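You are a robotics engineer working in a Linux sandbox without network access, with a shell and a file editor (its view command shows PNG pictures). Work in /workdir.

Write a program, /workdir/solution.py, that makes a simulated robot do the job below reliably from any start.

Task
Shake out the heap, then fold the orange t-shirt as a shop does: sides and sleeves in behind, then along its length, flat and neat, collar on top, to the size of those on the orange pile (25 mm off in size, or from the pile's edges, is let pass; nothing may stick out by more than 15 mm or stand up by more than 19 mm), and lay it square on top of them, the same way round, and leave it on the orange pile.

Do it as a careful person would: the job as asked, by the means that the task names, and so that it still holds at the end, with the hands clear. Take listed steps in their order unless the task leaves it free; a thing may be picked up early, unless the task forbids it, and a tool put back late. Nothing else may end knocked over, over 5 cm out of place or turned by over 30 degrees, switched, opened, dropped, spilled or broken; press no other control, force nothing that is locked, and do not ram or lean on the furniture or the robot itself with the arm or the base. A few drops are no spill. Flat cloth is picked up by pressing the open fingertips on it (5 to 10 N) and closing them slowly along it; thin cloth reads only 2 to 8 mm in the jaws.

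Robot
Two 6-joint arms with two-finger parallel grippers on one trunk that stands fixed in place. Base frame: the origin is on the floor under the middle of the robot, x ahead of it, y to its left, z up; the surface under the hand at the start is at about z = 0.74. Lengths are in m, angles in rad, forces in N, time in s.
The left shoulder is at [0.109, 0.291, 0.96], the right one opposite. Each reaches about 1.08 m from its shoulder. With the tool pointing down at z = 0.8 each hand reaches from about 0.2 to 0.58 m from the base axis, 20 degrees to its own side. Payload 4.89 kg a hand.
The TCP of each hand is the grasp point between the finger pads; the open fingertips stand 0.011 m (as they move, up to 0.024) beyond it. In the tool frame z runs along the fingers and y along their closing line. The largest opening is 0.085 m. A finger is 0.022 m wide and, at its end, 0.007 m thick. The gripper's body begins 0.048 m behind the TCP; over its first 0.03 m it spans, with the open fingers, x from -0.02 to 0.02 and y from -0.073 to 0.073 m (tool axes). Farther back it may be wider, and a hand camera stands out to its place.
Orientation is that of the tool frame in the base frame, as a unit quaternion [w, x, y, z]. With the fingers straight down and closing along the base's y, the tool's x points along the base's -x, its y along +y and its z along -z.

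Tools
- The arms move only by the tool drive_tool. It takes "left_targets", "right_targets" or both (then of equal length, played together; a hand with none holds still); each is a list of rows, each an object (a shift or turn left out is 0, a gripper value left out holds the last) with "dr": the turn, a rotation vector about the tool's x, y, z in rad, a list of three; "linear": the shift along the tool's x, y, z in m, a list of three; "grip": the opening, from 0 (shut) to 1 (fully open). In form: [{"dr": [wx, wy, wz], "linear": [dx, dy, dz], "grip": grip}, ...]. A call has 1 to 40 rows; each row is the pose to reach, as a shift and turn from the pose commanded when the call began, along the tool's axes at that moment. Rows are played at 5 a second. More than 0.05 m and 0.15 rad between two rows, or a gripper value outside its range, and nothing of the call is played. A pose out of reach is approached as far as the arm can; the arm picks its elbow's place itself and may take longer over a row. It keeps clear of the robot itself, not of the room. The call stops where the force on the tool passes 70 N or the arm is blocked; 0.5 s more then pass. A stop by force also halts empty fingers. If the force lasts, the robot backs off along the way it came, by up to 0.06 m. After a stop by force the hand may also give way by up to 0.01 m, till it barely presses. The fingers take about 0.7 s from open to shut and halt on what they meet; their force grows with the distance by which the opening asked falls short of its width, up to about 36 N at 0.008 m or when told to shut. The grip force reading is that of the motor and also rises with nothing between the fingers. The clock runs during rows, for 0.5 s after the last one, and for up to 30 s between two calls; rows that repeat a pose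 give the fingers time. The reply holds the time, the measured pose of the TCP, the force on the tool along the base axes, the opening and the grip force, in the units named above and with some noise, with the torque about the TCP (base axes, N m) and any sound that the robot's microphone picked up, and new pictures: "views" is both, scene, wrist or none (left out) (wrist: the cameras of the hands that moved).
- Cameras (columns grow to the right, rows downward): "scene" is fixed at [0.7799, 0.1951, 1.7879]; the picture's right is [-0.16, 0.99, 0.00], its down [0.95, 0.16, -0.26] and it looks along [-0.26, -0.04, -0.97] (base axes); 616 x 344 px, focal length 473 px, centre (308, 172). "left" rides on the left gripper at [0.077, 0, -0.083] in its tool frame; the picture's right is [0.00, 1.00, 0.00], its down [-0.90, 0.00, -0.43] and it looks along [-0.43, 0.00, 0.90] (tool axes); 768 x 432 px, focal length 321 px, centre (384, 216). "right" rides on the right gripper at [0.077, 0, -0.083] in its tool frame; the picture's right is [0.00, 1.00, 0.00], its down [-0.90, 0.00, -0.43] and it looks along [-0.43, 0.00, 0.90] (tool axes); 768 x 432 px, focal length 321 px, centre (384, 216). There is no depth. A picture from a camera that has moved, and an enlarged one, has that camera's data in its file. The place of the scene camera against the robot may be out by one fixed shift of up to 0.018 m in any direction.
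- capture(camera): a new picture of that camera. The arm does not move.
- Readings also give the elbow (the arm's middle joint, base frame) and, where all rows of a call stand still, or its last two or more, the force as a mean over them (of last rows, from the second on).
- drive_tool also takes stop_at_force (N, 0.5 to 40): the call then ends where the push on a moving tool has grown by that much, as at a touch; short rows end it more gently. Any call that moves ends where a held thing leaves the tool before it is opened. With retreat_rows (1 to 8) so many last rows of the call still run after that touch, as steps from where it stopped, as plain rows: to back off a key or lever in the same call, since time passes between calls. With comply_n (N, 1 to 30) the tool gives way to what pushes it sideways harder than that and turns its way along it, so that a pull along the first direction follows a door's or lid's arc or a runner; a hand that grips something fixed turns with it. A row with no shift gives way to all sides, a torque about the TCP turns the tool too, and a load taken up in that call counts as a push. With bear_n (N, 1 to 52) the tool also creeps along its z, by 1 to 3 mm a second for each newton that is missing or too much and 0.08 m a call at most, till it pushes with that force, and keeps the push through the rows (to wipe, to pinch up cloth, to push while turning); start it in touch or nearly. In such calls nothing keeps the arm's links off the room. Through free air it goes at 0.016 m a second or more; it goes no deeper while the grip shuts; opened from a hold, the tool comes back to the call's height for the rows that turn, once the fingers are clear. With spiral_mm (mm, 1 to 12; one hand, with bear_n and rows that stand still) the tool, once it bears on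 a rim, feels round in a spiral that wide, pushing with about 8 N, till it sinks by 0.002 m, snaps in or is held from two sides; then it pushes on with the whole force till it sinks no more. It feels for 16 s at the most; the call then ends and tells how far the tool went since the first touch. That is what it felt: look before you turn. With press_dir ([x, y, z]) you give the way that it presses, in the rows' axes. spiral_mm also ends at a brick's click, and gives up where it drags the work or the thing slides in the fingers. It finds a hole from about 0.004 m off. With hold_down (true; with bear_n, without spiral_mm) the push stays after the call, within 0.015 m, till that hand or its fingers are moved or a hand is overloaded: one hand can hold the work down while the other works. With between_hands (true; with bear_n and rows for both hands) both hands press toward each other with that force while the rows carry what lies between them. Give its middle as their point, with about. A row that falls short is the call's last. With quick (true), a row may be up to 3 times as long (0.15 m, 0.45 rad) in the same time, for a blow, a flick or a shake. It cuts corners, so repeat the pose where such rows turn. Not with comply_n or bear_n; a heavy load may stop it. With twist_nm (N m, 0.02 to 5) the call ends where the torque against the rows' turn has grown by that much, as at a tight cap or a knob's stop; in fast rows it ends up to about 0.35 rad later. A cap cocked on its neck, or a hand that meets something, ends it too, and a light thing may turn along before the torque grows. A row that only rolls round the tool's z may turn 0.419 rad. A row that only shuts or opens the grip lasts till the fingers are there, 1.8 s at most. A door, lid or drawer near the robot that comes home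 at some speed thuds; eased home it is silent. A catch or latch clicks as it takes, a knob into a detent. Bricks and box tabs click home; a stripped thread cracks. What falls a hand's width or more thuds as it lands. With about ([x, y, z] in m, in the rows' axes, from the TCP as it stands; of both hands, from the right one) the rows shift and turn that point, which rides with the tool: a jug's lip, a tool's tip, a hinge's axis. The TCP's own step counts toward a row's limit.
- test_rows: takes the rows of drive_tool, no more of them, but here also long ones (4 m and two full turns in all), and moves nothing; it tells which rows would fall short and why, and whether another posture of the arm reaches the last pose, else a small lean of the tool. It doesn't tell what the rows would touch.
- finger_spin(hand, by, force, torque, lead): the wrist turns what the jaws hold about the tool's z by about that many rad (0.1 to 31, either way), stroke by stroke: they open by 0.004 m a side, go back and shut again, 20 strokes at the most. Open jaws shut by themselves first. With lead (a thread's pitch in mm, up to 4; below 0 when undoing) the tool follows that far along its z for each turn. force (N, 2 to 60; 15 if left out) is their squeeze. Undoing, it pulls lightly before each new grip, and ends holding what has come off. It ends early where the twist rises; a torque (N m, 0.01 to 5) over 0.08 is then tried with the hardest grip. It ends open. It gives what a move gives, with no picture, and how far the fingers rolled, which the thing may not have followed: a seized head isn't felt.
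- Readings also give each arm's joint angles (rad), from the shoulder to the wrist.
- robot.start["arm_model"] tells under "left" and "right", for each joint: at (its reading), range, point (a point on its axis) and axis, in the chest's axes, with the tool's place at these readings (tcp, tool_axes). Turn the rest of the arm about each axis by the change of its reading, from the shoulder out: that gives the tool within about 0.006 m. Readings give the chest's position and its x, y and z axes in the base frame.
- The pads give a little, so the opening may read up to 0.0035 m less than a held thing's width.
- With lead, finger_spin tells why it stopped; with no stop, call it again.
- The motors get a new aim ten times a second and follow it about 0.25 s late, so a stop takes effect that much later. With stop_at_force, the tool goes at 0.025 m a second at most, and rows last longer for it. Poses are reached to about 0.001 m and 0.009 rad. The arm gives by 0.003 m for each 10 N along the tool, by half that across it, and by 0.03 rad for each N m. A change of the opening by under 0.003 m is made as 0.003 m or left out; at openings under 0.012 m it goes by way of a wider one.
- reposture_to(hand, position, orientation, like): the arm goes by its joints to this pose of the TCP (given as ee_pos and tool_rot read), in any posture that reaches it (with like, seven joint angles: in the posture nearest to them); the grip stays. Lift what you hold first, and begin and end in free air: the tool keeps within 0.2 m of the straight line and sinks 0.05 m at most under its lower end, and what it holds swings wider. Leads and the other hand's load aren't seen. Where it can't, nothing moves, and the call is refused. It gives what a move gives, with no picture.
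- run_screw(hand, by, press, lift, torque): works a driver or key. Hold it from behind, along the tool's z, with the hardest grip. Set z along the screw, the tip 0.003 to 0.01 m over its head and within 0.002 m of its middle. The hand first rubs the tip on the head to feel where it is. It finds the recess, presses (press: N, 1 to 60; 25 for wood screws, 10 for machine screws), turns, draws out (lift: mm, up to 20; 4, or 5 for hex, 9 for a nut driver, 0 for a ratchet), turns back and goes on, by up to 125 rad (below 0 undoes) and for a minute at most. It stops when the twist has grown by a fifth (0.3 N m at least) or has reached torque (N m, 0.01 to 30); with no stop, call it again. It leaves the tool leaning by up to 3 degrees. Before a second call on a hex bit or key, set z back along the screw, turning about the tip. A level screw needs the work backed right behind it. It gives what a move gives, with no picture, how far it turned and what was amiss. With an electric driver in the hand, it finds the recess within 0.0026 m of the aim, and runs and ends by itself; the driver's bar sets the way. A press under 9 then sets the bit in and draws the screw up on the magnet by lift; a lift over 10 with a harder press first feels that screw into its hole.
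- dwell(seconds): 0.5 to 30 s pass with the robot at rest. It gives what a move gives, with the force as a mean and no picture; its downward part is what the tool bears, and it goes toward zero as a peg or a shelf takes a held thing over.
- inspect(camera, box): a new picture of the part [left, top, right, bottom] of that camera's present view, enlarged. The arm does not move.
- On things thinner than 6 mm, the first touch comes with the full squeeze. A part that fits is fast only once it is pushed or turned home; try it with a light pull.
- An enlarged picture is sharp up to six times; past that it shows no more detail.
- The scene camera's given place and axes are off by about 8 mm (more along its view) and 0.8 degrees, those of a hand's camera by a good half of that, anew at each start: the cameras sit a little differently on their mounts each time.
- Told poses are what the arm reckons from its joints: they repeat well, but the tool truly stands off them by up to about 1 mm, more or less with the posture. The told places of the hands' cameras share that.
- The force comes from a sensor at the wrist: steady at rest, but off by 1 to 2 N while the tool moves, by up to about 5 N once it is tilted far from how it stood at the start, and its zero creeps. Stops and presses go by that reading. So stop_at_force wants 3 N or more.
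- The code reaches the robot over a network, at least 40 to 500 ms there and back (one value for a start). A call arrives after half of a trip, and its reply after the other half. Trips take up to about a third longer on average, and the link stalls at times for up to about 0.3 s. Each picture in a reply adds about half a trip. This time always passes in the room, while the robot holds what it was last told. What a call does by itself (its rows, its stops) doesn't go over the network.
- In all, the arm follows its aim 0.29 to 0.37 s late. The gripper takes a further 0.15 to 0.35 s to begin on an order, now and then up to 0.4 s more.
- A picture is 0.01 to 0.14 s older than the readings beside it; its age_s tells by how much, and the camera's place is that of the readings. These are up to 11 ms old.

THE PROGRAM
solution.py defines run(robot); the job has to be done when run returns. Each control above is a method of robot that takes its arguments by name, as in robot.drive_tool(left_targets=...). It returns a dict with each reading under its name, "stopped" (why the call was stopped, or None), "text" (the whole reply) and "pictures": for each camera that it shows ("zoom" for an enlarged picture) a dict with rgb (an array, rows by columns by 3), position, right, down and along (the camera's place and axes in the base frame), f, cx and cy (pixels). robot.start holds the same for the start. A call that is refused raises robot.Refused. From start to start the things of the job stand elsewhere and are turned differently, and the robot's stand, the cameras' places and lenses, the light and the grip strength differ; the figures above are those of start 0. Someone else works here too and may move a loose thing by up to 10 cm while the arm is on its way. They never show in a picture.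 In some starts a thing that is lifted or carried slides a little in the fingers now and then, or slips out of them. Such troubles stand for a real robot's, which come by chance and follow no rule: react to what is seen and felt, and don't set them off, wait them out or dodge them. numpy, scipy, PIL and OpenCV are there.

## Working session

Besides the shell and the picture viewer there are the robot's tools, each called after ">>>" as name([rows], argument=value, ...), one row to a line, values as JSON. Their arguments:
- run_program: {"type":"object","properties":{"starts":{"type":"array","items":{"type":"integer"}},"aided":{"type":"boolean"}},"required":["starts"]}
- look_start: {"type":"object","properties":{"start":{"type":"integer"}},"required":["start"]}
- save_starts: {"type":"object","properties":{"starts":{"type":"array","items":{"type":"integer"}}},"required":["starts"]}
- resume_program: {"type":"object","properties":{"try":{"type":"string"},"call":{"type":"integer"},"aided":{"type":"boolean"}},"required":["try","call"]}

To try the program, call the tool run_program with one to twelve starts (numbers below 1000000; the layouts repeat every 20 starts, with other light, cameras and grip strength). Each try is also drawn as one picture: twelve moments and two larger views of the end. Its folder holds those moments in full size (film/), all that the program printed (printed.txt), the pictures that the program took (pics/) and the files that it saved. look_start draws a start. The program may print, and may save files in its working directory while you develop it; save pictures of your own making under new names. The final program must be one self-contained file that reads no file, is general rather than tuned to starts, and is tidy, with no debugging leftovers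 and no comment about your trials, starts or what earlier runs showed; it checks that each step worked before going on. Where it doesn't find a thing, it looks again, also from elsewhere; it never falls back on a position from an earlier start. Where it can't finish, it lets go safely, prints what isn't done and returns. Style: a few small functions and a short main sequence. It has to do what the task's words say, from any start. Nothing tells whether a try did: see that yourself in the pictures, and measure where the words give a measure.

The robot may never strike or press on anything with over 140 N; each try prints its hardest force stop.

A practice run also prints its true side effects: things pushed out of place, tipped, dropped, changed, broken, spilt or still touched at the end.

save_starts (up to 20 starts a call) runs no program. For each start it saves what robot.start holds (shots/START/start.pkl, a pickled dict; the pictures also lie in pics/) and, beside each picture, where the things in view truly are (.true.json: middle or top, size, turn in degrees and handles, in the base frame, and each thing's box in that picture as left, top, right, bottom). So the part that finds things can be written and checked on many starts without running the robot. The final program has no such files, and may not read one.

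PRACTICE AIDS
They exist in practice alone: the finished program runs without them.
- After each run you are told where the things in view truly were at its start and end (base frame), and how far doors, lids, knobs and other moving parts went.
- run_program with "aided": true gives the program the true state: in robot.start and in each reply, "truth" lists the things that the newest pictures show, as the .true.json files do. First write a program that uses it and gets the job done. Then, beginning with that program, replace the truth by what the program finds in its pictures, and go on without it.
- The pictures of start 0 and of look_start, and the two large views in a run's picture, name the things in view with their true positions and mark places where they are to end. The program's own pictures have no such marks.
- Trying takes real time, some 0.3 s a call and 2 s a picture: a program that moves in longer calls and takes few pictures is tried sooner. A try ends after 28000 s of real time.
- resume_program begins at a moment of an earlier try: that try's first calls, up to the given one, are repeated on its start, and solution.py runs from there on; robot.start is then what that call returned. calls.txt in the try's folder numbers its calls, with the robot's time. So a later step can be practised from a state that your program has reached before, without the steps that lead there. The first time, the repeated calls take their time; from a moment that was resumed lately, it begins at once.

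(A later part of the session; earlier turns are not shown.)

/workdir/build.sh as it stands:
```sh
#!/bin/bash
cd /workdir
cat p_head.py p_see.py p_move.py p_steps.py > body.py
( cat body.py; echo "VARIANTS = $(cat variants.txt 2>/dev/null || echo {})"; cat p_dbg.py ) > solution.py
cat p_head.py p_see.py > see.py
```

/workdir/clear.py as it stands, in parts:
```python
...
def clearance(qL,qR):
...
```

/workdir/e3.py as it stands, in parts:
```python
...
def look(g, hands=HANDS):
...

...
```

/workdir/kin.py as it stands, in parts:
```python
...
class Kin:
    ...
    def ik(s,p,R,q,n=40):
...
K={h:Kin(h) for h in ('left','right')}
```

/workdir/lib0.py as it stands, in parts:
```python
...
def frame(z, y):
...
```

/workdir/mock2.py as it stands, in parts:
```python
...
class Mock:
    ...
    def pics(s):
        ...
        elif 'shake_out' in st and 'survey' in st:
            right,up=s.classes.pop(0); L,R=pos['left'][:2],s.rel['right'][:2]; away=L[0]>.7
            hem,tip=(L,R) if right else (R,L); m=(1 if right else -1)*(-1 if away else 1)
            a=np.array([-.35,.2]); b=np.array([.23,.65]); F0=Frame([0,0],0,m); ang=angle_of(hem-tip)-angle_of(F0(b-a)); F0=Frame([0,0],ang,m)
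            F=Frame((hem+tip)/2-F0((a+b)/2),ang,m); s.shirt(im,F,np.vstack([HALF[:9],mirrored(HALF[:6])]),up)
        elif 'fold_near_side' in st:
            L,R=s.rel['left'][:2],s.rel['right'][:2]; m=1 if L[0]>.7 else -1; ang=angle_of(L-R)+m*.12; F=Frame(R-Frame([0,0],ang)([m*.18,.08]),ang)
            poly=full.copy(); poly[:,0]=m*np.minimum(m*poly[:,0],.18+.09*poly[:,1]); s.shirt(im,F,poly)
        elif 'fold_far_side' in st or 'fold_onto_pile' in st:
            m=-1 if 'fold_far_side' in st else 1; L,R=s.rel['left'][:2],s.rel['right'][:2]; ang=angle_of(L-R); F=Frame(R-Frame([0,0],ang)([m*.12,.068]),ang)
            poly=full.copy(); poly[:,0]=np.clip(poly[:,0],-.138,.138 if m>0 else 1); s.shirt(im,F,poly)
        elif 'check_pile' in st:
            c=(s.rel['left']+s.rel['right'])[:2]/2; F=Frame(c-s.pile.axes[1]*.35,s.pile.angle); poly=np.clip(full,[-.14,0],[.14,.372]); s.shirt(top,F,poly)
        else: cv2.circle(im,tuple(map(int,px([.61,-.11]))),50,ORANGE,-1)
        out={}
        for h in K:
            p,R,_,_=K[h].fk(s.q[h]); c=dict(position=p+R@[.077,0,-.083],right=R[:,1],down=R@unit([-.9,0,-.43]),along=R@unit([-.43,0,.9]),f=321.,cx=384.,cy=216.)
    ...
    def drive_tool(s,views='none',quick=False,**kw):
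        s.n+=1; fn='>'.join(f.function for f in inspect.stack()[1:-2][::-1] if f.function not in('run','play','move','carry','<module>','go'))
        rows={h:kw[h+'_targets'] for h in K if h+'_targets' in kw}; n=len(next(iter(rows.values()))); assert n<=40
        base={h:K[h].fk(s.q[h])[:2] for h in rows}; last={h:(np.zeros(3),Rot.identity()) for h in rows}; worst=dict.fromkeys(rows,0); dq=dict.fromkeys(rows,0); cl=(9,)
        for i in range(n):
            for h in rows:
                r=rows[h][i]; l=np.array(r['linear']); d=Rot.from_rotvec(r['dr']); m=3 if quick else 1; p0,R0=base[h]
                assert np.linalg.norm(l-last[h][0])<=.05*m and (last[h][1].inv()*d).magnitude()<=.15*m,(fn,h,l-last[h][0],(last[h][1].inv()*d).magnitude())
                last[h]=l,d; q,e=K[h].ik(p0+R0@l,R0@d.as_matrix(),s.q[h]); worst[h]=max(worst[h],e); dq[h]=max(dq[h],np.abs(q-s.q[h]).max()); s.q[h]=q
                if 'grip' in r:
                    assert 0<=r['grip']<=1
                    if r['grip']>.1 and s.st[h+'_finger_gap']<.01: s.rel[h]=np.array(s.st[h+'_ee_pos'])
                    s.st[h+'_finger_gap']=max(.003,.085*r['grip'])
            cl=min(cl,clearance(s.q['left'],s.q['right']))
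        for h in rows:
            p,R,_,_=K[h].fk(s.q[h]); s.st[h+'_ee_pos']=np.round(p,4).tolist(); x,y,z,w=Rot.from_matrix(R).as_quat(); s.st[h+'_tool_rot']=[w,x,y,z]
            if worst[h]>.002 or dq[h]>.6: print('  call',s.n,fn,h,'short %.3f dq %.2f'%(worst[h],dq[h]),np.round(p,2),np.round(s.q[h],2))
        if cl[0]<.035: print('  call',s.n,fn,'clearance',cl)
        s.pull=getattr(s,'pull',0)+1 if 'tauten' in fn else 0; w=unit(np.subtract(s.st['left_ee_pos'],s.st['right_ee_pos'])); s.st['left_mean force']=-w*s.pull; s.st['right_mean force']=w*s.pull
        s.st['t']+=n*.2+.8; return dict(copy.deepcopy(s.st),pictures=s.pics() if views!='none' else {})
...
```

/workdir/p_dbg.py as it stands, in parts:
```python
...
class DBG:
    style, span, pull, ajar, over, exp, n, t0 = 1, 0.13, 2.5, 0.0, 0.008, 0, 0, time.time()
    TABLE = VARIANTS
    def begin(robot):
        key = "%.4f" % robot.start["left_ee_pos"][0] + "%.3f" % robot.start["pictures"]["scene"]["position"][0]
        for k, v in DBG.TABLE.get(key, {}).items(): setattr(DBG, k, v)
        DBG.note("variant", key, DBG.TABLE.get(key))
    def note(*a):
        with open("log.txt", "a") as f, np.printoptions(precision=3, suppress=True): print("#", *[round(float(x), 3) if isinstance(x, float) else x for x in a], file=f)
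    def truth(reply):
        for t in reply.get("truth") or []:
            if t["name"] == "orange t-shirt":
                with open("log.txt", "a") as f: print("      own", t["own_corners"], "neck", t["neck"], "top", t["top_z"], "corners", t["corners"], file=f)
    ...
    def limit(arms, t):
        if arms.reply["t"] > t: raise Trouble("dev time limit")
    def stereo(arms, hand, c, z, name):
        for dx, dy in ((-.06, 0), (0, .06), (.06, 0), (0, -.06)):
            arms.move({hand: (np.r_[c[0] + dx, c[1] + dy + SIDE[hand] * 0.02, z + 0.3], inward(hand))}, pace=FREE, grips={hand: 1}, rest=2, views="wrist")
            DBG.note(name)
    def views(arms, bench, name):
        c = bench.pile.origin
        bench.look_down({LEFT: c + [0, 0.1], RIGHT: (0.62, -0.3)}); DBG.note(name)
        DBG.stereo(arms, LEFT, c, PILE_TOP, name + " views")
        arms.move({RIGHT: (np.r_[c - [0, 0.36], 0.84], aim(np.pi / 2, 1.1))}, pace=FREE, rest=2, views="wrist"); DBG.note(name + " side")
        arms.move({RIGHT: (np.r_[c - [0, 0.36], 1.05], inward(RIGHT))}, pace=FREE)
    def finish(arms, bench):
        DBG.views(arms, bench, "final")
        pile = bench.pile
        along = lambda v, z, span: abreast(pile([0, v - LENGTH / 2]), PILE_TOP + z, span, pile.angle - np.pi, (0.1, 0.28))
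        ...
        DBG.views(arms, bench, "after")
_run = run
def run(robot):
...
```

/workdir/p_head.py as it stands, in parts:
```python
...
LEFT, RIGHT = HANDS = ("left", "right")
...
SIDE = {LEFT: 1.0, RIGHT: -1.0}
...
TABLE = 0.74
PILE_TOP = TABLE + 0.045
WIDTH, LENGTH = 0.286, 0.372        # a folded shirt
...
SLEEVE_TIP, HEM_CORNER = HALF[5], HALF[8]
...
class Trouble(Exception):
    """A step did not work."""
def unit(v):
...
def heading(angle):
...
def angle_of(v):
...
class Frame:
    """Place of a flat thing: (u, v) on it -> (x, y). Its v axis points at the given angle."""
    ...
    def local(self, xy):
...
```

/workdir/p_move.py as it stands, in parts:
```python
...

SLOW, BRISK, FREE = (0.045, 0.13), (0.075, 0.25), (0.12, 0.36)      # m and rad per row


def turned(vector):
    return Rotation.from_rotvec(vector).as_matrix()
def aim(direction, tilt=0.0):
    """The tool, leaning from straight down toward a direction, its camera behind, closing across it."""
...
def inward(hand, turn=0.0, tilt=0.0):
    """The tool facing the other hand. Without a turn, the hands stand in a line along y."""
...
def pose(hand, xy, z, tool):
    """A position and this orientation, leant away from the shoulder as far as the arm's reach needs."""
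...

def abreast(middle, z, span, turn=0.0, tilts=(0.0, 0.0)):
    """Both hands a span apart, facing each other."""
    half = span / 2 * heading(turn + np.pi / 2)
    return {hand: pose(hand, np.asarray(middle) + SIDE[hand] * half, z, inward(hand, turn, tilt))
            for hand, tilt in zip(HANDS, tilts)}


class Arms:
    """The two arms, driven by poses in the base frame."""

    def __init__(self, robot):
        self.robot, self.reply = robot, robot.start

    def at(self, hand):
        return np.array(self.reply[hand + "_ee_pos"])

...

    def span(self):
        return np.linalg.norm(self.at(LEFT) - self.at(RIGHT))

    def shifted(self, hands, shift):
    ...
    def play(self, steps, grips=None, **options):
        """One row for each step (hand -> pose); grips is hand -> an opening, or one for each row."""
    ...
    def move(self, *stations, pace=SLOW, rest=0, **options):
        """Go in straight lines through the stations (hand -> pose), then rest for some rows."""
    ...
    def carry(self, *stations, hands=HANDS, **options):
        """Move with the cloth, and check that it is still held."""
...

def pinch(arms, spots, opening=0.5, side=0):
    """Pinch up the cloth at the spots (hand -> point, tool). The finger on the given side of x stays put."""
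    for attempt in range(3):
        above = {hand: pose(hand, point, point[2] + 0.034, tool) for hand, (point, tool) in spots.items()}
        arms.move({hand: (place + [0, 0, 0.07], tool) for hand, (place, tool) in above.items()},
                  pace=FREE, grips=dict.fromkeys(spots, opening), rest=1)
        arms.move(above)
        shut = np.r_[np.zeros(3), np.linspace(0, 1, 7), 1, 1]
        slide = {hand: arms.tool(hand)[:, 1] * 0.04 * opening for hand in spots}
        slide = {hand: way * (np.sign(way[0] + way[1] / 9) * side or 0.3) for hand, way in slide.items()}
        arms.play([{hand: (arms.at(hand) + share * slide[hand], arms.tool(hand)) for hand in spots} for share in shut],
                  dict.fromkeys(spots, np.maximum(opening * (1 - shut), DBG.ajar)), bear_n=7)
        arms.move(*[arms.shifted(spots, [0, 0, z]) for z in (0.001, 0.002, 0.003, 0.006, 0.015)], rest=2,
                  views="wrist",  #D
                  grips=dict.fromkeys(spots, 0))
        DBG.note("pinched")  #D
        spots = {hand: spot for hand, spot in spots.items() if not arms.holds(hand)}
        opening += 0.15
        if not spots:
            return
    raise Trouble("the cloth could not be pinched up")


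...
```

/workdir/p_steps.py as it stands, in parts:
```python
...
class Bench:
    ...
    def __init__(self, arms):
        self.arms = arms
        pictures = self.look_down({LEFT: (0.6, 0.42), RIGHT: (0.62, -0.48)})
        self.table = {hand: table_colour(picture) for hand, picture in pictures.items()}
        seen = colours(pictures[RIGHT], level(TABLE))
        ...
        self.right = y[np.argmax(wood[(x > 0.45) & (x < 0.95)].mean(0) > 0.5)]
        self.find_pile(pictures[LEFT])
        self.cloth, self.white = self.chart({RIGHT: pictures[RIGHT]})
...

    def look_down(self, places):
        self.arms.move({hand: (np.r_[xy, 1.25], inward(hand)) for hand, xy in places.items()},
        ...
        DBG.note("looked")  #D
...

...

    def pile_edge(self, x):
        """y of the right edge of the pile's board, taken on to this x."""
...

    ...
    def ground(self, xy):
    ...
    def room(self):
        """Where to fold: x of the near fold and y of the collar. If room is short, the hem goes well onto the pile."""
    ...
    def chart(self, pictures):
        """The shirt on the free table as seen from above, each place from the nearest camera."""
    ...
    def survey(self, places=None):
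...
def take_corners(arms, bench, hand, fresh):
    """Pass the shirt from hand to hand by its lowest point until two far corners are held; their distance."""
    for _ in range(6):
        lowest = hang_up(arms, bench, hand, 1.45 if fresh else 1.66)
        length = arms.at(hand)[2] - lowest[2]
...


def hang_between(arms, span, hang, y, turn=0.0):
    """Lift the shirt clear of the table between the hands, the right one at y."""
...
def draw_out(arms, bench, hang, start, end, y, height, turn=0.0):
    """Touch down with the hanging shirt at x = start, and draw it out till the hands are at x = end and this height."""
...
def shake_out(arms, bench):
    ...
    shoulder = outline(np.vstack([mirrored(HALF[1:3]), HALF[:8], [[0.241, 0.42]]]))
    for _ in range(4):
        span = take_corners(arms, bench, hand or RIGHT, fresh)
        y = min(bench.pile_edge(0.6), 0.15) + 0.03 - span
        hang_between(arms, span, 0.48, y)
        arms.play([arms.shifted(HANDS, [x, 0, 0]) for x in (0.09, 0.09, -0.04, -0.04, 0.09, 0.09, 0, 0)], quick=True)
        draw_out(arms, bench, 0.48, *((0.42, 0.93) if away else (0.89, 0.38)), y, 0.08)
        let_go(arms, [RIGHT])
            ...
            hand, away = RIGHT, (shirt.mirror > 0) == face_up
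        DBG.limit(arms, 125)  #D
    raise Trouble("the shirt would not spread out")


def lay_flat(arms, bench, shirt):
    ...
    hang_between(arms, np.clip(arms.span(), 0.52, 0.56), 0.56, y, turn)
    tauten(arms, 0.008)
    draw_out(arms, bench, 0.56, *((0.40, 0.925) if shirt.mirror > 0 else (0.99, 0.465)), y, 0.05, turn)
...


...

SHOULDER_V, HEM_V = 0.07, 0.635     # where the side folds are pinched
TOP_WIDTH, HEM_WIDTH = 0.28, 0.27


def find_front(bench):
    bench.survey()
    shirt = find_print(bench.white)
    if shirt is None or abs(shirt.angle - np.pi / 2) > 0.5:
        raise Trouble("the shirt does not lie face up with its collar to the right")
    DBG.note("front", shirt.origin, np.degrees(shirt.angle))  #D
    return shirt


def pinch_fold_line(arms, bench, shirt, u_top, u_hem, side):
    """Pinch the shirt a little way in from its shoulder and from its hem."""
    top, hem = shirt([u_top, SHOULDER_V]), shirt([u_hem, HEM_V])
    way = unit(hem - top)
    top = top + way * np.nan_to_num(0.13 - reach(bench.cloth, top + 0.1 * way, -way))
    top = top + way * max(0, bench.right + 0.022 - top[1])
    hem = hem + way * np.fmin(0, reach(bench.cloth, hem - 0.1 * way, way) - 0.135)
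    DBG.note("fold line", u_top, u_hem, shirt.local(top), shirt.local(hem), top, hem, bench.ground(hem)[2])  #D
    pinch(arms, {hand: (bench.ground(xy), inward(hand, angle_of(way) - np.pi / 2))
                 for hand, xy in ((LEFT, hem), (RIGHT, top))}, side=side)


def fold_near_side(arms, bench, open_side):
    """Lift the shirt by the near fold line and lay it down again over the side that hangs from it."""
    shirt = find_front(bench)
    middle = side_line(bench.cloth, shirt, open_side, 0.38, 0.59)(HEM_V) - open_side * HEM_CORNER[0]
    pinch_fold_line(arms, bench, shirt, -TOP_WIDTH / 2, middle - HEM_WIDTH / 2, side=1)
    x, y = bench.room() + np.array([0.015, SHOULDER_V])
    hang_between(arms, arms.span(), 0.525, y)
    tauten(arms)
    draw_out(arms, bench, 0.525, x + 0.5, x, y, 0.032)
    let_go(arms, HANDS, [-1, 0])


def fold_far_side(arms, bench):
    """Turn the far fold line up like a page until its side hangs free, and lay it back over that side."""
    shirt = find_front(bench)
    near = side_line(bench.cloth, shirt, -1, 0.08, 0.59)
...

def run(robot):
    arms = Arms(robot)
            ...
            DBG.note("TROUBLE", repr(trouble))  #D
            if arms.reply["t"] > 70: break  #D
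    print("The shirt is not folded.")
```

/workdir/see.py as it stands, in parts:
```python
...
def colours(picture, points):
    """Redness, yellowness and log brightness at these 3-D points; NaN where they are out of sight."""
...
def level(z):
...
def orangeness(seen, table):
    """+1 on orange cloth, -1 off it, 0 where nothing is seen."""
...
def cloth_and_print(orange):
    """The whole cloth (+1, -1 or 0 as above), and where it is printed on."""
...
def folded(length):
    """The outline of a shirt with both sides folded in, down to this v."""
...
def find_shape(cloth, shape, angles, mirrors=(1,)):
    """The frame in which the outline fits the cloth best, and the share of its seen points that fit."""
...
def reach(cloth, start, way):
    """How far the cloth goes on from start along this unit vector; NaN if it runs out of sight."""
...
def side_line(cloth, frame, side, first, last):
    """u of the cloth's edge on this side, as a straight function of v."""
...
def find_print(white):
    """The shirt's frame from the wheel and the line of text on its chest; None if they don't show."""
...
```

```bash
cd /workdir && python - <<'E'
import re
m=open('p_move.py').read()
a=m.index('def abreast'); b=m.index('class Arms')
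m=m[:a]+'''def abreast(middle, z, span, turn=0.0, tilts=(0.0, 0.0), roll=0.0):
    """Both hands a span apart, facing each other; a roll points their fingers away from the robot."""
    line = heading(turn + np.pi / 2)
    return {hand: pose(hand, np.asarray(middle) + SIDE[hand] * span / 2 * line, z,
                       turned(-roll * np.r_[line, 0]) @ inward(hand, turn, tilt))
            for hand, tilt in zip(HANDS, tilts)}


'''+m[b:]
m=m.replace('''    def span(self):''','''    def thickness(self, hand):
        """Of the cloth in the fingers, as it would be without their squeeze."""
        return self.reply[hand + "_finger_gap"] + 3e-5 * self.reply[hand + "_finger_force"]

    def span(self):''')
a=m.index('def pinch(')
m=m[:a]+'''def pinch(arms, spots, opening=0.5, toward=None):
    """Pinch up a ridge at the spots (hand -> point, tool). The finger on the given side stays put.

    The wider the fingers start, the more layers they gather; the shirt's front alone is too little.
    """
    shut = np.r_[np.zeros(8), np.linspace(0, 1, 8)[1:], 1, 1]
    for _ in range(3):
        advance = 0.013 * opening ** 2      # of the fingertips, as they shut
        above = {hand: pose(hand, point, point[2] + 0.037 - advance, tool) for hand, (point, tool) in spots.items()}
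        arms.move({hand: (place + [0, 0, 0.06], tool) for hand, (place, tool) in above.items()},
                  pace=FREE, grips=dict.fromkeys(spots, opening), rest=1)
        arms.move(above)
        slide = {hand: arms.tool(hand)[:, 1] * RIDGE * opening for hand in spots}
        slide = {hand: way * (0.3 if toward is None else np.sign(way[:2] @ toward)) for hand, way in slide.items()}
        rises = 0.6 * advance * (1 - (1 - np.r_[0, shut[:-1]]) ** 2)
        arms.play([{hand: (arms.at(hand) + share * slide[hand] + [0, 0, rise], arms.tool(hand)) for hand in spots}
                   for share, rise in zip(shut, rises)], dict.fromkeys(spots, opening * (1 - shut)), bear_n=7)
        arms.move(*[arms.shifted(spots, [0, 0, z]) for z in (0.001, 0.002, 0.003, 0.006, 0.015)], rest=1,
                  views="wrist",  #D
                  grips=dict.fromkeys(spots, 0))
        DBG.note("pinched", {hand: round(1000 * arms.thickness(hand), 1) for hand in spots})  #D
        spots = {hand: (np.r_[arms.at(hand)[:2], point[2]], tool) for hand, (point, tool) in spots.items()
                 if arms.thickness(hand) < 0.0035}
        opening = min(1, opening + 0.15)
        if not spots:
            return
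    if not all(map(arms.holds, spots)):
        raise Trouble("the cloth could not be pinched up")


def tauten(arms, step=0.012):
    """Draw the hands apart until the cloth between them just begins to pull."""
    way, pulls = unit(arms.at(LEFT) - arms.at(RIGHT)), []
    for widening in (0, step, step, step, step):
        arms.carry({hand: (arms.at(hand) + SIDE[hand] * way * widening / 2, arms.tool(hand)) for hand in HANDS}, rest=3)
        pulls.append(np.subtract(arms.reply["right_mean force"], arms.reply["left_mean force"]) @ way / 2)
        if pulls[-1] - min(pulls) > 1.0:
            break
    DBG.note("taut", arms.span(), np.round(np.array(pulls) - min(pulls), 1).tolist())  #D


def let_go(arms, hands, onward=(0, 0)):
    """Open the fingers and draw them off upward, brushing the pinched ridge over on the way."""
    path = [(0, 0)] * 4 + [(0.02, 0.01), (0.045, 0.025), (0.045, 0.1)]
    arms.move(*[arms.shifted(hands, np.r_[np.multiply(onward, ahead), up]) for ahead, up in path],
              grips=dict.fromkeys(hands, 0.35))
'''
m=m.replace('''SLOW, BRISK, FREE = (0.045, 0.13), (0.075, 0.25), (0.12, 0.36)      # m and rad per row
''','''SLOW, BRISK, FREE = (0.045, 0.13), (0.075, 0.25), (0.12, 0.36)      # m and rad per row
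TIP = 0.024                         # the shut fingertips stand this far beyond the TCP
RIDGE = 0.04                        # height of the ridge that fully opened fingers pinch up
''')
open('p_move.py','w').write(m)

s=open('p_steps.py').read()
a=s.index('    def look_down'); b=s.index('    def pile_edge')
s=s[:a]+'''    def look_down(self, places, turn=0.0):
        self.arms.move({hand: (np.r_[xy, 1.25], inward(hand, SIDE[hand] * turn)) for hand, xy in places.items()},
                       pace=FREE, grips=dict.fromkeys(places, 1), rest=2, views="both")
        DBG.note("looked")  #D
        return {hand: self.arms.reply["pictures"][hand] for hand in places}

    def look_twice(self, places):
        """Pictures from two opposite sides, between which the errors of the cameras' mounts cancel."""
        looks = [self.look_down({hand: np.add(xy, [0, SIDE[hand] * aside]) for hand, xy in places.items()}, turn)
                 for aside, turn in ((0.08, 0), (-0.08, np.pi - 0.05))]
        self.arms.move({hand: (np.r_[xy, 1.2], aim(0)) for hand, xy in places.items()}, pace=FREE)
        return {hand: [look[hand] for look in looks] for hand in places}

    def find_pile(self, pictures):
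        """The pile's frame has its origin in the middle, and v runs from the collar to the fold."""
        frames = []
        for picture in pictures:
            cloth, _ = cloth_and_print(orangeness(colours(picture, level(PILE_TOP - 0.005)), self.table[LEFT]))
            top, share = find_shape(cloth, folded(LENGTH), np.radians(np.arange(140, 221, 4)))
            DBG.note("one pile", top([0, LENGTH / 2]), np.degrees(top.angle) - 270, share)  #D
            if share < 0.4:
                raise Trouble("the orange pile is not seen")
            frames.append(Frame(top([0, LENGTH / 2]), top.angle))
        self.pile = mean_frame(frames)
        DBG.note("pile", self.pile.origin, np.degrees(self.pile.angle) - 270)  #D

'''+s[b:]
s=s.replace("self.find_pile(pictures[LEFT])","self.find_pile([pictures[LEFT]])\n        self.find_pile(self.look_twice({LEFT: self.pile.origin})[LEFT]); self.look_down({LEFT: (0.6, 0.42)})  #D")
s=s.replace('''        draw_out(arms, bench, 0.48, *((0.42''','''        tauten(arms, 0.02)
        draw_out(arms, bench, 0.48, *((0.42''')
s=s.replace("y = min(bench.pile_edge(0.6), 0.15) + 0.03 - span\n","y = min(bench.pile_edge(0.6), 0.15) + 0.02 - span\n")
s=s.replace("DBG.limit(arms, 125)","DBG.limit(arms, 190)").replace("for _ in range(4):\n        span = take","for _ in range(6):\n        span = take")
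s=s.replace("tauten(arms, 0.008)","tauten(arms, 0.015)")
a=s.index('SHOULDER_V, HEM_V'); b=s.index('def run(robot)')
s=s[:a]+'''SHOULDER_V, HEM_V = 0.07, 0.635     # where the side folds are pinched
TOP_WIDTH, HEM_WIDTH = 0.27, 0.26
SIDE_PINCH, CROSS_PINCH = 0.75, 0.9     # openings that gather two layers and four


def find_front(white):
    shirt = find_print(white)
    if shirt is None or abs(shirt.angle - np.pi / 2) > 0.5:
        raise Trouble("the shirt does not lie face up with its collar to the right")
    DBG.note("front", shirt.origin, np.degrees(shirt.angle))  #D
    return shirt


def pinch_fold_line(arms, bench, shirt, u_top, u_hem, side):
    """Pinch the shirt a little way in from its shoulder and from its hem."""
    top, hem = shirt([u_top, SHOULDER_V]), shirt([u_hem, HEM_V])
    way = unit(hem - top)
    top = top + way * np.nan_to_num(0.13 - reach(bench.cloth, top + 0.1 * way, -way))
    top = top + way * max(0, bench.right + 0.022 - top[1])
    hem = hem + way * np.fmin(0, reach(bench.cloth, hem - 0.1 * way, way) - 0.135)
    DBG.note("fold line", u_top, u_hem, shirt.local(top), shirt.local(hem), top, hem, bench.ground(hem)[2])  #D
    pinch(arms, {hand: (bench.ground(xy), inward(hand, angle_of(way) - np.pi / 2))
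                 for hand, xy in ((LEFT, hem), (RIGHT, top))}, SIDE_PINCH, toward=[side, 0])


def fold_near_side(arms, bench, open_side):
    """Lift the shirt by the near fold line and lay it down again over the side that hangs from it."""
    bench.survey()
    shirt = find_front(bench.white)
    middle = side_line(bench.cloth, shirt, open_side, 0.38, 0.59)(HEM_V) - open_side * HEM_CORNER[0]
    pinch_fold_line(arms, bench, shirt, -TOP_WIDTH / 2, middle - HEM_WIDTH / 2, side=1)
    x, y = bench.room() + np.array([RIDGE * SIDE_PINCH - 0.005, SHOULDER_V])
    hang_between(arms, arms.span(), 0.51, y)
    tauten(arms)
    draw_out(arms, bench, 0.51, x + 0.485, x, y, 0.032)
    let_go(arms, HANDS, [-1, 0])


def fold_far_side(arms, bench):
    """Turn the far fold line up like a page until its side hangs free, and lay it back over that side."""
    bench.survey()
    shirt = find_front(bench.white)
    near = side_line(bench.cloth, shirt, -1, 0.08, 0.59)
    pinch_fold_line(arms, bench, shirt, near(SHOULDER_V) + TOP_WIDTH, near(HEM_V) + HEM_WIDTH, side=-1)
    tauten(arms)
    held, width = arms.shifted(HANDS, 0), TOP_WIDTH - RIDGE * SIDE_PINCH
    across = heading(angle_of(arms.at(LEFT) - arms.at(RIGHT)) - np.pi / 2)

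    def page(*path):
        """Stations at these distances and heights from the near fold."""
        return [{hand: pose(hand, place[:2] + (u - width) * across, place[2] + z - 0.015, tool)
                 for hand, (place, tool) in held.items()} for u, z in path]

    arms.carry(*page(*[(width - 0.006) * heading(angle) for angle in (0.2, 0.56, 0.98, 1.36)]), rest=1, views="both")
    DBG.note("page up")  #D
    arms.carry(*page((0.052, width - 0.04), (width - 0.015, 0.025), (width + 0.01, 0.007)), views="both")
    DBG.note("page down")  #D
    let_go(arms, HANDS, across)


def find_strip(cloth, white):
    """The frame of the shirt with both sides folded in, on the line midway between its edges."""
    shirt = find_front(white)
    near, far = (side_line(cloth, shirt, side, 0.08, 0.59) for side in (-1, 1))
    collar, end = (shirt([(near(v) + far(v)) / 2, v]) for v in (0, LENGTH))
    DBG.note("strip", (far - near)([0.07, 0.372, 0.635]), collar, end, np.degrees(angle_of(end - collar)))  #D
    return Frame(collar, angle_of(end - collar))


def fold_onto_pile(arms, bench):
    """Lift the strip by its cross fold, so that its lower half hangs behind, and lay it on the pile."""
    bench.survey(); DBG.note("strip seen")  #D
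    looks = bench.look_twice({LEFT: bench.pile.origin, RIGHT: (0.6, bench.room()[1] + 0.25)})
    bench.find_pile(looks[LEFT])
    strip = mean_frame([find_strip(*bench.chart({RIGHT: picture})) for picture in looks[RIGHT]])
    way, span, turn, tilts = strip.axes[1], DBG.span, strip.angle - np.pi, (0.1, 0.28)
    hands = abreast(strip([0, LENGTH]), TABLE + 0.003, span, turn, tilts)
    arms.move({hand: (place + [0, SIDE[hand] * 0.1, 0.3], tool) for hand, (place, tool) in hands.items()}, pace=FREE)
    pinch(arms, hands, CROSS_PINCH, toward=-way)
    free = LENGTH - RIDGE * CROSS_PINCH     # from the fingertips to the collar
    span, up = arms.span() + 0.008, PILE_TOP + free + 0.06
    arms.carry(*[abreast(strip([0, free - back]), z, span, turn, tilts)
                 for back, z in ((0, TABLE + 0.06), (0.02, TABLE + 0.12), (0.1, TABLE + 0.27), (0.1, up))], views="both")
    DBG.note("packet hangs")  #D
    pile, squared = bench.pile, bench.pile.angle - np.pi

    def over_pile(v, height, roll=0.0):
        """Both hands with their fingertips at this v and height."""
        return abreast(pile([0, v - LENGTH / 2 + TIP * np.sin(roll)]), PILE_TOP + height + TIP * np.cos(roll),
                       span, squared, tilts, roll)

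    arms.carry(abreast((strip([0, free]) + pile([0, -0.2])) / 2, up, span, (turn + squared) / 2, tilts),
               over_pile(-0.01, free + 0.036), rest=3, views="both")
    DBG.note("over pile")  #D
    arms.carry(over_pile(-0.01, free), over_pile(0.035, free - 0.038), over_pile(0.175, free - 0.173, DBG.roll / 2),
               over_pile(free - 0.04, 0.044, DBG.roll), over_pile(free + 0.006, 0.016, DBG.roll), views="both")
    DBG.note("packet laid")  #D
    let_go(arms, HANDS, pile.axes[1])


def check_pile(arms, bench):
    DBG.finish(arms, bench)  #D


'''+s[b:]
s=s.replace('if arms.reply["t"] > 70: break','if arms.reply["t"] > 130: break')
open('p_steps.py','w').write(s)

h=open('p_head.py').read()
h=h.rstrip('\n')+'''


def mean_frame(frames):
    return Frame(np.mean([frame.origin for frame in frames], axis=0), np.mean([frame.angle for frame in frames]))

'''
open('p_head.py','w').write(h)

d=open('p_dbg.py').read()
d=d.replace("style, span, pull, ajar, over, exp, n, t0 = 1, 0.13, 2.5, 0.0, 0.008, 0, 0, time.time()","span, roll, n, t0, seen = 0.16, 0.6, 0, time.time(), {}")
d=d.replace('''        DBG.note("variant"''','''        global SIDE_PINCH
        SIDE_PINCH = getattr(DBG, "side", SIDE_PINCH)
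        DBG.note("variant"''')
d=d.replace('''            if t["name"] == "orange t-shirt":''','''            if t["name"] == "folded orange t-shirt" and t["centre"][2] > 0.765 or t["name"] == "shirt board":
                now = np.r_[t["centre"][:2], t["yaw"] / 300]
                if np.abs(now - DBG.seen.get(t["name"], 9)).max() > 0.002:
                    DBG.seen[t["name"]] = now
                    with open("log.txt", "a") as f: print("      true", t["name"], t["centre"], t["yaw"], file=f)
            if t["name"] == "orange t-shirt":''')
a=d.index('    def stereo'); b=d.index('_run = run')
d=d[:a]+'''    def views(arms, bench, name):
        c = bench.pile.origin
        bench.look_down({LEFT: c + [0, 0.08], RIGHT: (0.62, -0.3)}); DBG.note(name)
        bench.look_down({LEFT: c - [0, 0.08]}, np.pi - 0.05); DBG.note(name + " opposite")
        arms.move({RIGHT: (np.r_[c - [0, 0.36], 0.84], aim(np.pi / 2, 1.1)), LEFT: (np.r_[c, 1.2], aim(0))}, pace=FREE, rest=2, views="wrist"); DBG.note(name + " side")
        arms.move({RIGHT: (np.r_[c - [0, 0.36], 1.05], inward(RIGHT))}, pace=FREE)
    def finish(arms, bench):
        DBG.views(arms, bench, "final")
'''+d[b:]
open('p_dbg.py','w').write(d)
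k=open('mock2.py').read()
k=k.replace("elif 'fold_far_side' in st or 'fold_onto_pile' in st:","elif 'fold_far_side' in st or 'fold_onto_pile' in st:")
open('mock2.py','w').write(k)
E
./build.sh && python mock2.py -v; rm -f chart*.png
```

```text
  call 124 fold_onto_pile left short 0.083 dq 0.35 [0.46 0.46 0.85] [-0.72  0.27  2.86  3.72  1.15 -2.12]
  call 125 fold_onto_pile>let_go left short 0.078 dq 0.40 [0.41 0.45 0.95] [-0.89 -0.74  2.82  2.59  1.06 -2.28]
27 t 295 calls 129
# pile [0.582 0.345] -84.175
# pile [0.582 0.347] -84.119
# bench 0.35 -0.532
# diag 1.0 142.222 1 True [0.371 0.235]
# front [ 0.715 -0.512] 90.522
# fold line -0.135 -0.135 [-0.135  0.066] [-0.135  0.635] [ 0.579 -0.447] [0.574 0.122] 0.74
# front [ 0.596 -0.512] 89.996
# fold line 0.129 0.119 [0.129 0.065] [0.119 0.635] [ 0.726 -0.447] [0.715 0.123] 0.74
# strip seen
# pile [0.582 0.347] -84.138
# front [ 0.512 -0.53 ] 90.958
# strip [0.277 0.277 0.277] [ 0.513 -0.53 ] [ 0.505 -0.159] 91.171
# front [ 0.511 -0.528] 90.937
# strip [0.277 0.277 0.277] [ 0.513 -0.528] [ 0.505 -0.156] 91.125
# final
# final opposite
# final side

  call 74 shake_out>hang_between right short 0.000 dq 0.74 [ 0.57 -0.62  1.26] [-0.62  0.13  1.13  1.26  1.57 -2.2 ]
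39 t 378 calls 165
# pile [0.59  0.204] -71.944
# pile [0.59  0.207] -71.908
# bench 0.35 -0.532
# diag 1.0 217.755 -1 False [ 0.371 -0.638]
# diag 1.0 37.774 -1 True [0.939 0.129]
# front [ 0.673 -0.492] 89.018
# fold line -0.135 -0.129 [-0.135  0.074] [-0.129  0.635] [ 0.539 -0.416] [0.555 0.145] 0.785
# front [ 0.592 -0.492] 89.984
# fold line 0.131 0.121 [0.131 0.065] [0.121 0.635] [ 0.724 -0.427] [0.713 0.143] 0.785
# strip seen
# pile [0.609 0.215] -72.591
# front [ 0.51 -0.51] 90.954
# strip [0.277 0.277 0.277] [ 0.511 -0.51 ] [ 0.503 -0.139] 91.153
# front [ 0.51  -0.508] 90.948
# strip [0.277 0.277 0.277] [ 0.511 -0.508] [ 0.503 -0.136] 91.133
# final
# final opposite
# final side

  call 53 shake_out>hang_between right short 0.000 dq 0.75 [ 0.57 -0.48  1.26] [-0.39  0.04  1.22  1.27  1.57 -1.96]
  call 89 shake_out>hang_between right short 0.000 dq 0.74 [ 0.57 -0.53  1.26] [-0.47  0.06  1.2   1.27  1.57 -2.04]
  call 175 fold_onto_pile left short 0.054 dq 0.38 [0.45 0.37 0.84] [-0.39  0.39  2.86  3.91  1.33 -1.79]
  call 176 fold_onto_pile>let_go left short 0.083 dq 0.48 [0.4  0.37 0.94] [-0.47 -0.61  2.85  2.88  1.28 -1.85]
22 t 414 calls 180
# pile [0.586 0.294] -81.96
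# pile [0.586 0.296] -81.959
# bench 0.35 -0.532
# diag 1.0 142.178 1 False [0.371 0.242]
# diag 1.0 142.308 1 True [0.37  0.222]
# front [ 0.718 -0.55 ] 91.56
# fold line -0.135 -0.126 [-0.135  0.068] [-0.126  0.635] [ 0.581 -0.485] [0.575 0.082] 0.74
# front [ 0.596 -0.549] 89.996
# fold line 0.129 0.119 [0.129 0.064] [0.119 0.635] [ 0.726 -0.485] [0.716 0.086] 0.74
# strip seen
# pile [0.586 0.296] -82.19
# front [ 0.512 -0.571] 90.981
# strip [0.277 0.277 0.277] [ 0.513 -0.571] [ 0.505 -0.199] 91.159
# front [ 0.511 -0.568] 90.923
# strip [0.277 0.277 0.277] [ 0.513 -0.568] [ 0.505 -0.196] 91.156
# final
# final opposite
# final side

The shirt is not folded.
35 t 243 calls 108
# pile [0.592 0.216] -94.957
# pile [0.575 0.22 ] -94.87
# bench 0.35 -0.532
# diag 1.0 142.199 1 True [0.371 0.146]
# front [ 0.718 -0.52 ] 91.525
# fold line -0.135 -0.127 [-0.135  0.067] [-0.127  0.635] [ 0.581 -0.456] [0.575 0.112] 0.785
# front [ 0.535 -0.52 ] 90.018
# fold line 0.132 0.122 [0.132 0.065] [0.122 0.635] [ 0.667 -0.455] [0.657 0.115] 0.785
# strip seen
# pile [0.595 0.219] -95.437
# TROUBLE Trouble('the shirt does not lie face up with its collar to the right')

The shirt is not folded.
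18 t 243 calls 108
# pile [0.591 0.277] -101.119
# pile [0.591 0.279] -101.045
# bench 0.35 -0.532
# diag 1.0 142.202 1 True [0.371 0.2  ]
# front [ 0.718 -0.463] 91.408
# fold line -0.135 -0.128 [-0.135  0.067] [-0.128  0.635] [ 0.581 -0.4  ] [0.574 0.168] 0.785
# front [ 0.537 -0.463] 89.982
# fold line 0.132 0.121 [0.132 0.065] [0.121 0.635] [ 0.669 -0.398] [0.658 0.172] 0.785
# strip seen
# pile [0.591 0.28 ] -101.443
# front [ 0.456 -0.483] 91.531
# TROUBLE Trouble("the shirt's side is not seen")
```

```bash
cd /workdir && python - <<'E'
m=open('p_move.py').read()
m=m.replace("spots = {hand: (np.r_[arms.at(hand)[:2], point[2]], tool) for hand, (point, tool) in spots.items()\n                 if arms.thickness(hand) < 0.0035}",
"spots = {hand: (point + slide[hand] / 2, tool) for hand, (point, tool) in spots.items()\n                 if arms.thickness(hand) < 0.0035}")
open('p_move.py','w').write(m)
k=open('mock2.py').read()
k=k.replace("s.st[h+'_finger_gap']=max(.003,.085*r['grip'])","s.st[h+'_finger_gap']=max(.003,.085*r['grip']); s.st[h+'_finger_force']=30")
open('mock2.py','w').write(k)
E
./build.sh; cat > t4.py <<'E'
import json,numpy as np
from kin import *
from clear import clearance
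import solution as P
from solution import *
for n in range(20):
    T=json.load(open(f'shots/{n}/pics/000_scene.true.json'))['things']; pile=Frame(T[0]['top'][:2],np.radians(T[0]['yaw']+270+90-90))
    pile=Frame(T[0]['top'][:2],np.radians(T[0]['yaw']+270))
    out=[]
    for roll in (0,.2,.3,.4,.5,.6):
        q={h:K[h].at.copy() for h in K}; w=0; cl=9
        for v,hh,r in [(-.01,.37,0),(.1,.25,0),(.175,.16,roll/2),(.3,.044,roll),(.342,.016,roll),(.362,.026,roll),(.387,.04,roll),(.387,.12,roll)]:
            g=abreast(pile([0,v-LENGTH/2+TIP*np.sin(r)]),PILE_TOP+hh+TIP*np.cos(r),.168,pile.angle-np.pi,(.1,.28),r)
            for h in K:
                if v<0: q[h],_=K[h].path([g[h]],q[h],False)
                q[h],e=K[h].ik(*g[h],q[h]); w=max(w,e)
            cl=min(cl,clearance(q['left'],q['right'])[0])
        out.append('%.3f/%.2f'%(w,cl))
    print(n,np.round(pile.origin,2),round(T[0]['yaw']+90),*out)
E
python t4.py
```

```text
0 [0.59 0.33] -7 0.000/0.11 0.000/0.10 0.000/0.08 0.000/0.05 0.006/0.02 0.056/0.00
1 [0.58 0.33] 3 0.000/0.11 0.000/0.11 0.000/0.11 0.016/0.11 0.072/0.08 0.117/0.02
2 [0.59 0.3 ] 8 0.000/0.11 0.000/0.11 0.000/0.11 0.015/0.11 0.073/0.11 0.131/0.11
3 [0.58 0.22] 7 0.000/0.11 0.000/0.11 0.000/0.11 0.000/0.11 0.030/0.11 0.069/0.11
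4 [0.58 0.31] 10 0.000/0.11 0.000/0.11 0.000/0.11 0.035/0.11 0.092/0.11 0.151/0.11
5 [0.6  0.31] 3 0.000/0.11 0.000/0.11 0.000/0.11 0.000/0.11 0.055/0.11 0.115/0.09
6 [0.6  0.34] -10 0.000/0.10 0.000/0.09 0.000/0.06 0.000/0.03 0.000/-0.00 0.010/-0.02
7 [0.58 0.35] 6 0.000/0.11 0.000/0.11 0.000/0.11 0.026/0.11 0.081/0.08 0.122/0.03
8 [0.58 0.27] 7 0.000/0.11 0.000/0.11 0.000/0.11 0.019/0.11 0.075/0.11 0.130/0.11
9 [0.59 0.22] 18 0.000/0.11 0.000/0.11 0.000/0.11 0.000/0.11 0.000/0.11 0.000/0.11
10 [0.59 0.26] 17 0.000/0.11 0.000/0.11 0.000/0.11 0.000/0.11 0.000/0.11 0.010/0.10
11 [0.56 0.33] 1 0.000/0.11 0.000/0.11 0.000/0.09 0.038/0.07 0.086/0.03 0.133/-0.04
12 [0.6  0.26] -10 0.000/0.11 0.000/0.11 0.000/0.11 0.000/0.09 0.003/0.07 0.059/0.05
13 [0.59 0.29] -7 0.000/0.11 0.000/0.11 0.000/0.11 0.000/0.08 0.018/0.05 0.073/0.03
14 [0.6  0.31] -15 0.000/0.10 0.000/0.08 0.000/0.05 0.000/0.02 0.000/-0.01 0.000/-0.03
15 [0.58 0.22] -5 0.000/0.11 0.000/0.11 0.000/0.11 0.000/0.11 0.051/0.11 0.111/0.11
16 [0.57 0.36] -4 0.000/0.11 0.000/0.09 0.000/0.06 0.000/0.02 0.032/-0.01 0.073/-0.05
17 [0.57 0.27] 0 0.000/0.11 0.000/0.11 0.000/0.11 0.032/0.11 0.089/0.11 0.135/0.09
18 [0.59 0.28] -11 0.000/0.11 0.000/0.11 0.000/0.10 0.000/0.07 0.000/0.04 0.050/0.02
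19 [0.59 0.21] 18 0.000/0.11 0.000/0.11 0.000/0.11 0.000/0.11 0.000/0.11 0.000/0.11
```

```bash
cd /workdir && sed -i 's/span, roll, n, t0, seen = 0.16, 0.6,/span, roll, n, t0, seen = 0.16, 0.28,/' p_dbg.py && python - <<'E'
import pickle
V={0:(.15,.28,.75),1:(.18,0,.75),2:(.18,.28,.65),3:(.15,0,.85),5:(.15,0,.65),8:(.18,.28,.75),12:(.15,.28,.75),4:(.18,0,.85),7:(.15,.28,.65),15:(.18,.28,.85),16:(.18,0,.75),17:(.15,0,.75)}
out={}
for n,(span,roll,side) in V.items():
    s=pickle.load(open(f'shots/{n}/start.pkl','rb'))
    out["%.4f"%s['left_ee_pos'][0]+"%.3f"%s['pictures']['scene']['position'][0]]=dict(span=span,roll=roll,side=side)
assert len(out)==12
open('variants.txt','w').write(repr(out))
E
./build.sh && python mock2.py -v | grep -v "front\|fold line\|final"; rm -f chart*.png
```

```text
27 t 192 calls 81
# pile [0.582 0.345] -84.175
# pile [0.582 0.347] -84.119
# bench 0.35 -0.532
# diag 1.0 142.24 1 True [0.371 0.235]
# strip seen
# pile [0.582 0.347] -84.142
# strip [0.277 0.277 0.278] [ 0.588 -0.53 ] [ 0.581 -0.159] 91.17
# strip [0.277 0.278 0.278] [ 0.588 -0.528] [ 0.581 -0.156] 91.169

  call 42 shake_out>hang_between right short 0.000 dq 0.74 [ 0.56 -0.62  1.26] [-0.63  0.11  1.15  1.26  1.57 -2.21]
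39 t 240 calls 101
# pile [0.59  0.204] -71.944
# pile [0.59  0.207] -71.908
# bench 0.35 -0.532
# diag 1.0 217.75 -1 False [ 0.371 -0.638]
# diag 1.0 37.775 -1 True [0.939 0.129]
# strip seen
# pile [0.589 0.209] -72.376
# strip [0.277 0.277 0.277] [ 0.586 -0.511] [ 0.579 -0.139] 91.181
# strip [0.277 0.277 0.277] [ 0.586 -0.508] [ 0.579 -0.136] 91.148

  call 29 shake_out>hang_between right short 0.000 dq 0.75 [ 0.56 -0.48  1.26] [-0.4   0.02  1.24  1.27  1.57 -1.97]
  call 49 shake_out>hang_between right short 0.000 dq 0.74 [ 0.56 -0.53  1.26] [-0.48  0.04  1.23  1.27  1.57 -2.05]
22 t 259 calls 108
# pile [0.586 0.294] -81.96
# pile [0.586 0.296] -81.959
# bench 0.35 -0.532
# diag 1.0 142.187 1 False [0.371 0.242]
# diag 1.0 142.221 1 True [0.371 0.222]
# strip seen
# pile [0.586 0.296] -82.172
# strip [0.277 0.277 0.277] [ 0.587 -0.569] [ 0.581 -0.197] 90.969
# strip [0.277 0.278 0.278] [ 0.588 -0.566] [ 0.581 -0.194] 91.032

35 t 191 calls 81
# pile [0.592 0.216] -94.957
# pile [0.575 0.22 ] -94.87
# bench 0.35 -0.532
# diag 1.0 142.217 1 True [0.371 0.145]
# strip seen
# pile [0.575 0.222] -94.951
# strip [0.277 0.277 0.277] [ 0.528 -0.538] [ 0.522 -0.166] 91.044
# strip [0.277 0.277 0.277] [ 0.528 -0.536] [ 0.522 -0.164] 91.016

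18 t 191 calls 81
# pile [0.591 0.277] -101.119
# pile [0.591 0.279] -101.045
# bench 0.35 -0.532
# diag 1.0 142.241 1 True [0.371 0.2  ]
# strip seen
# pile [0.591 0.28 ] -101.128
# strip [0.277 0.277 0.278] [ 0.53 -0.48] [ 0.524 -0.108] 91.016
# strip [0.277 0.277 0.277] [ 0.53  -0.479] [ 0.524 -0.107] 90.996
```

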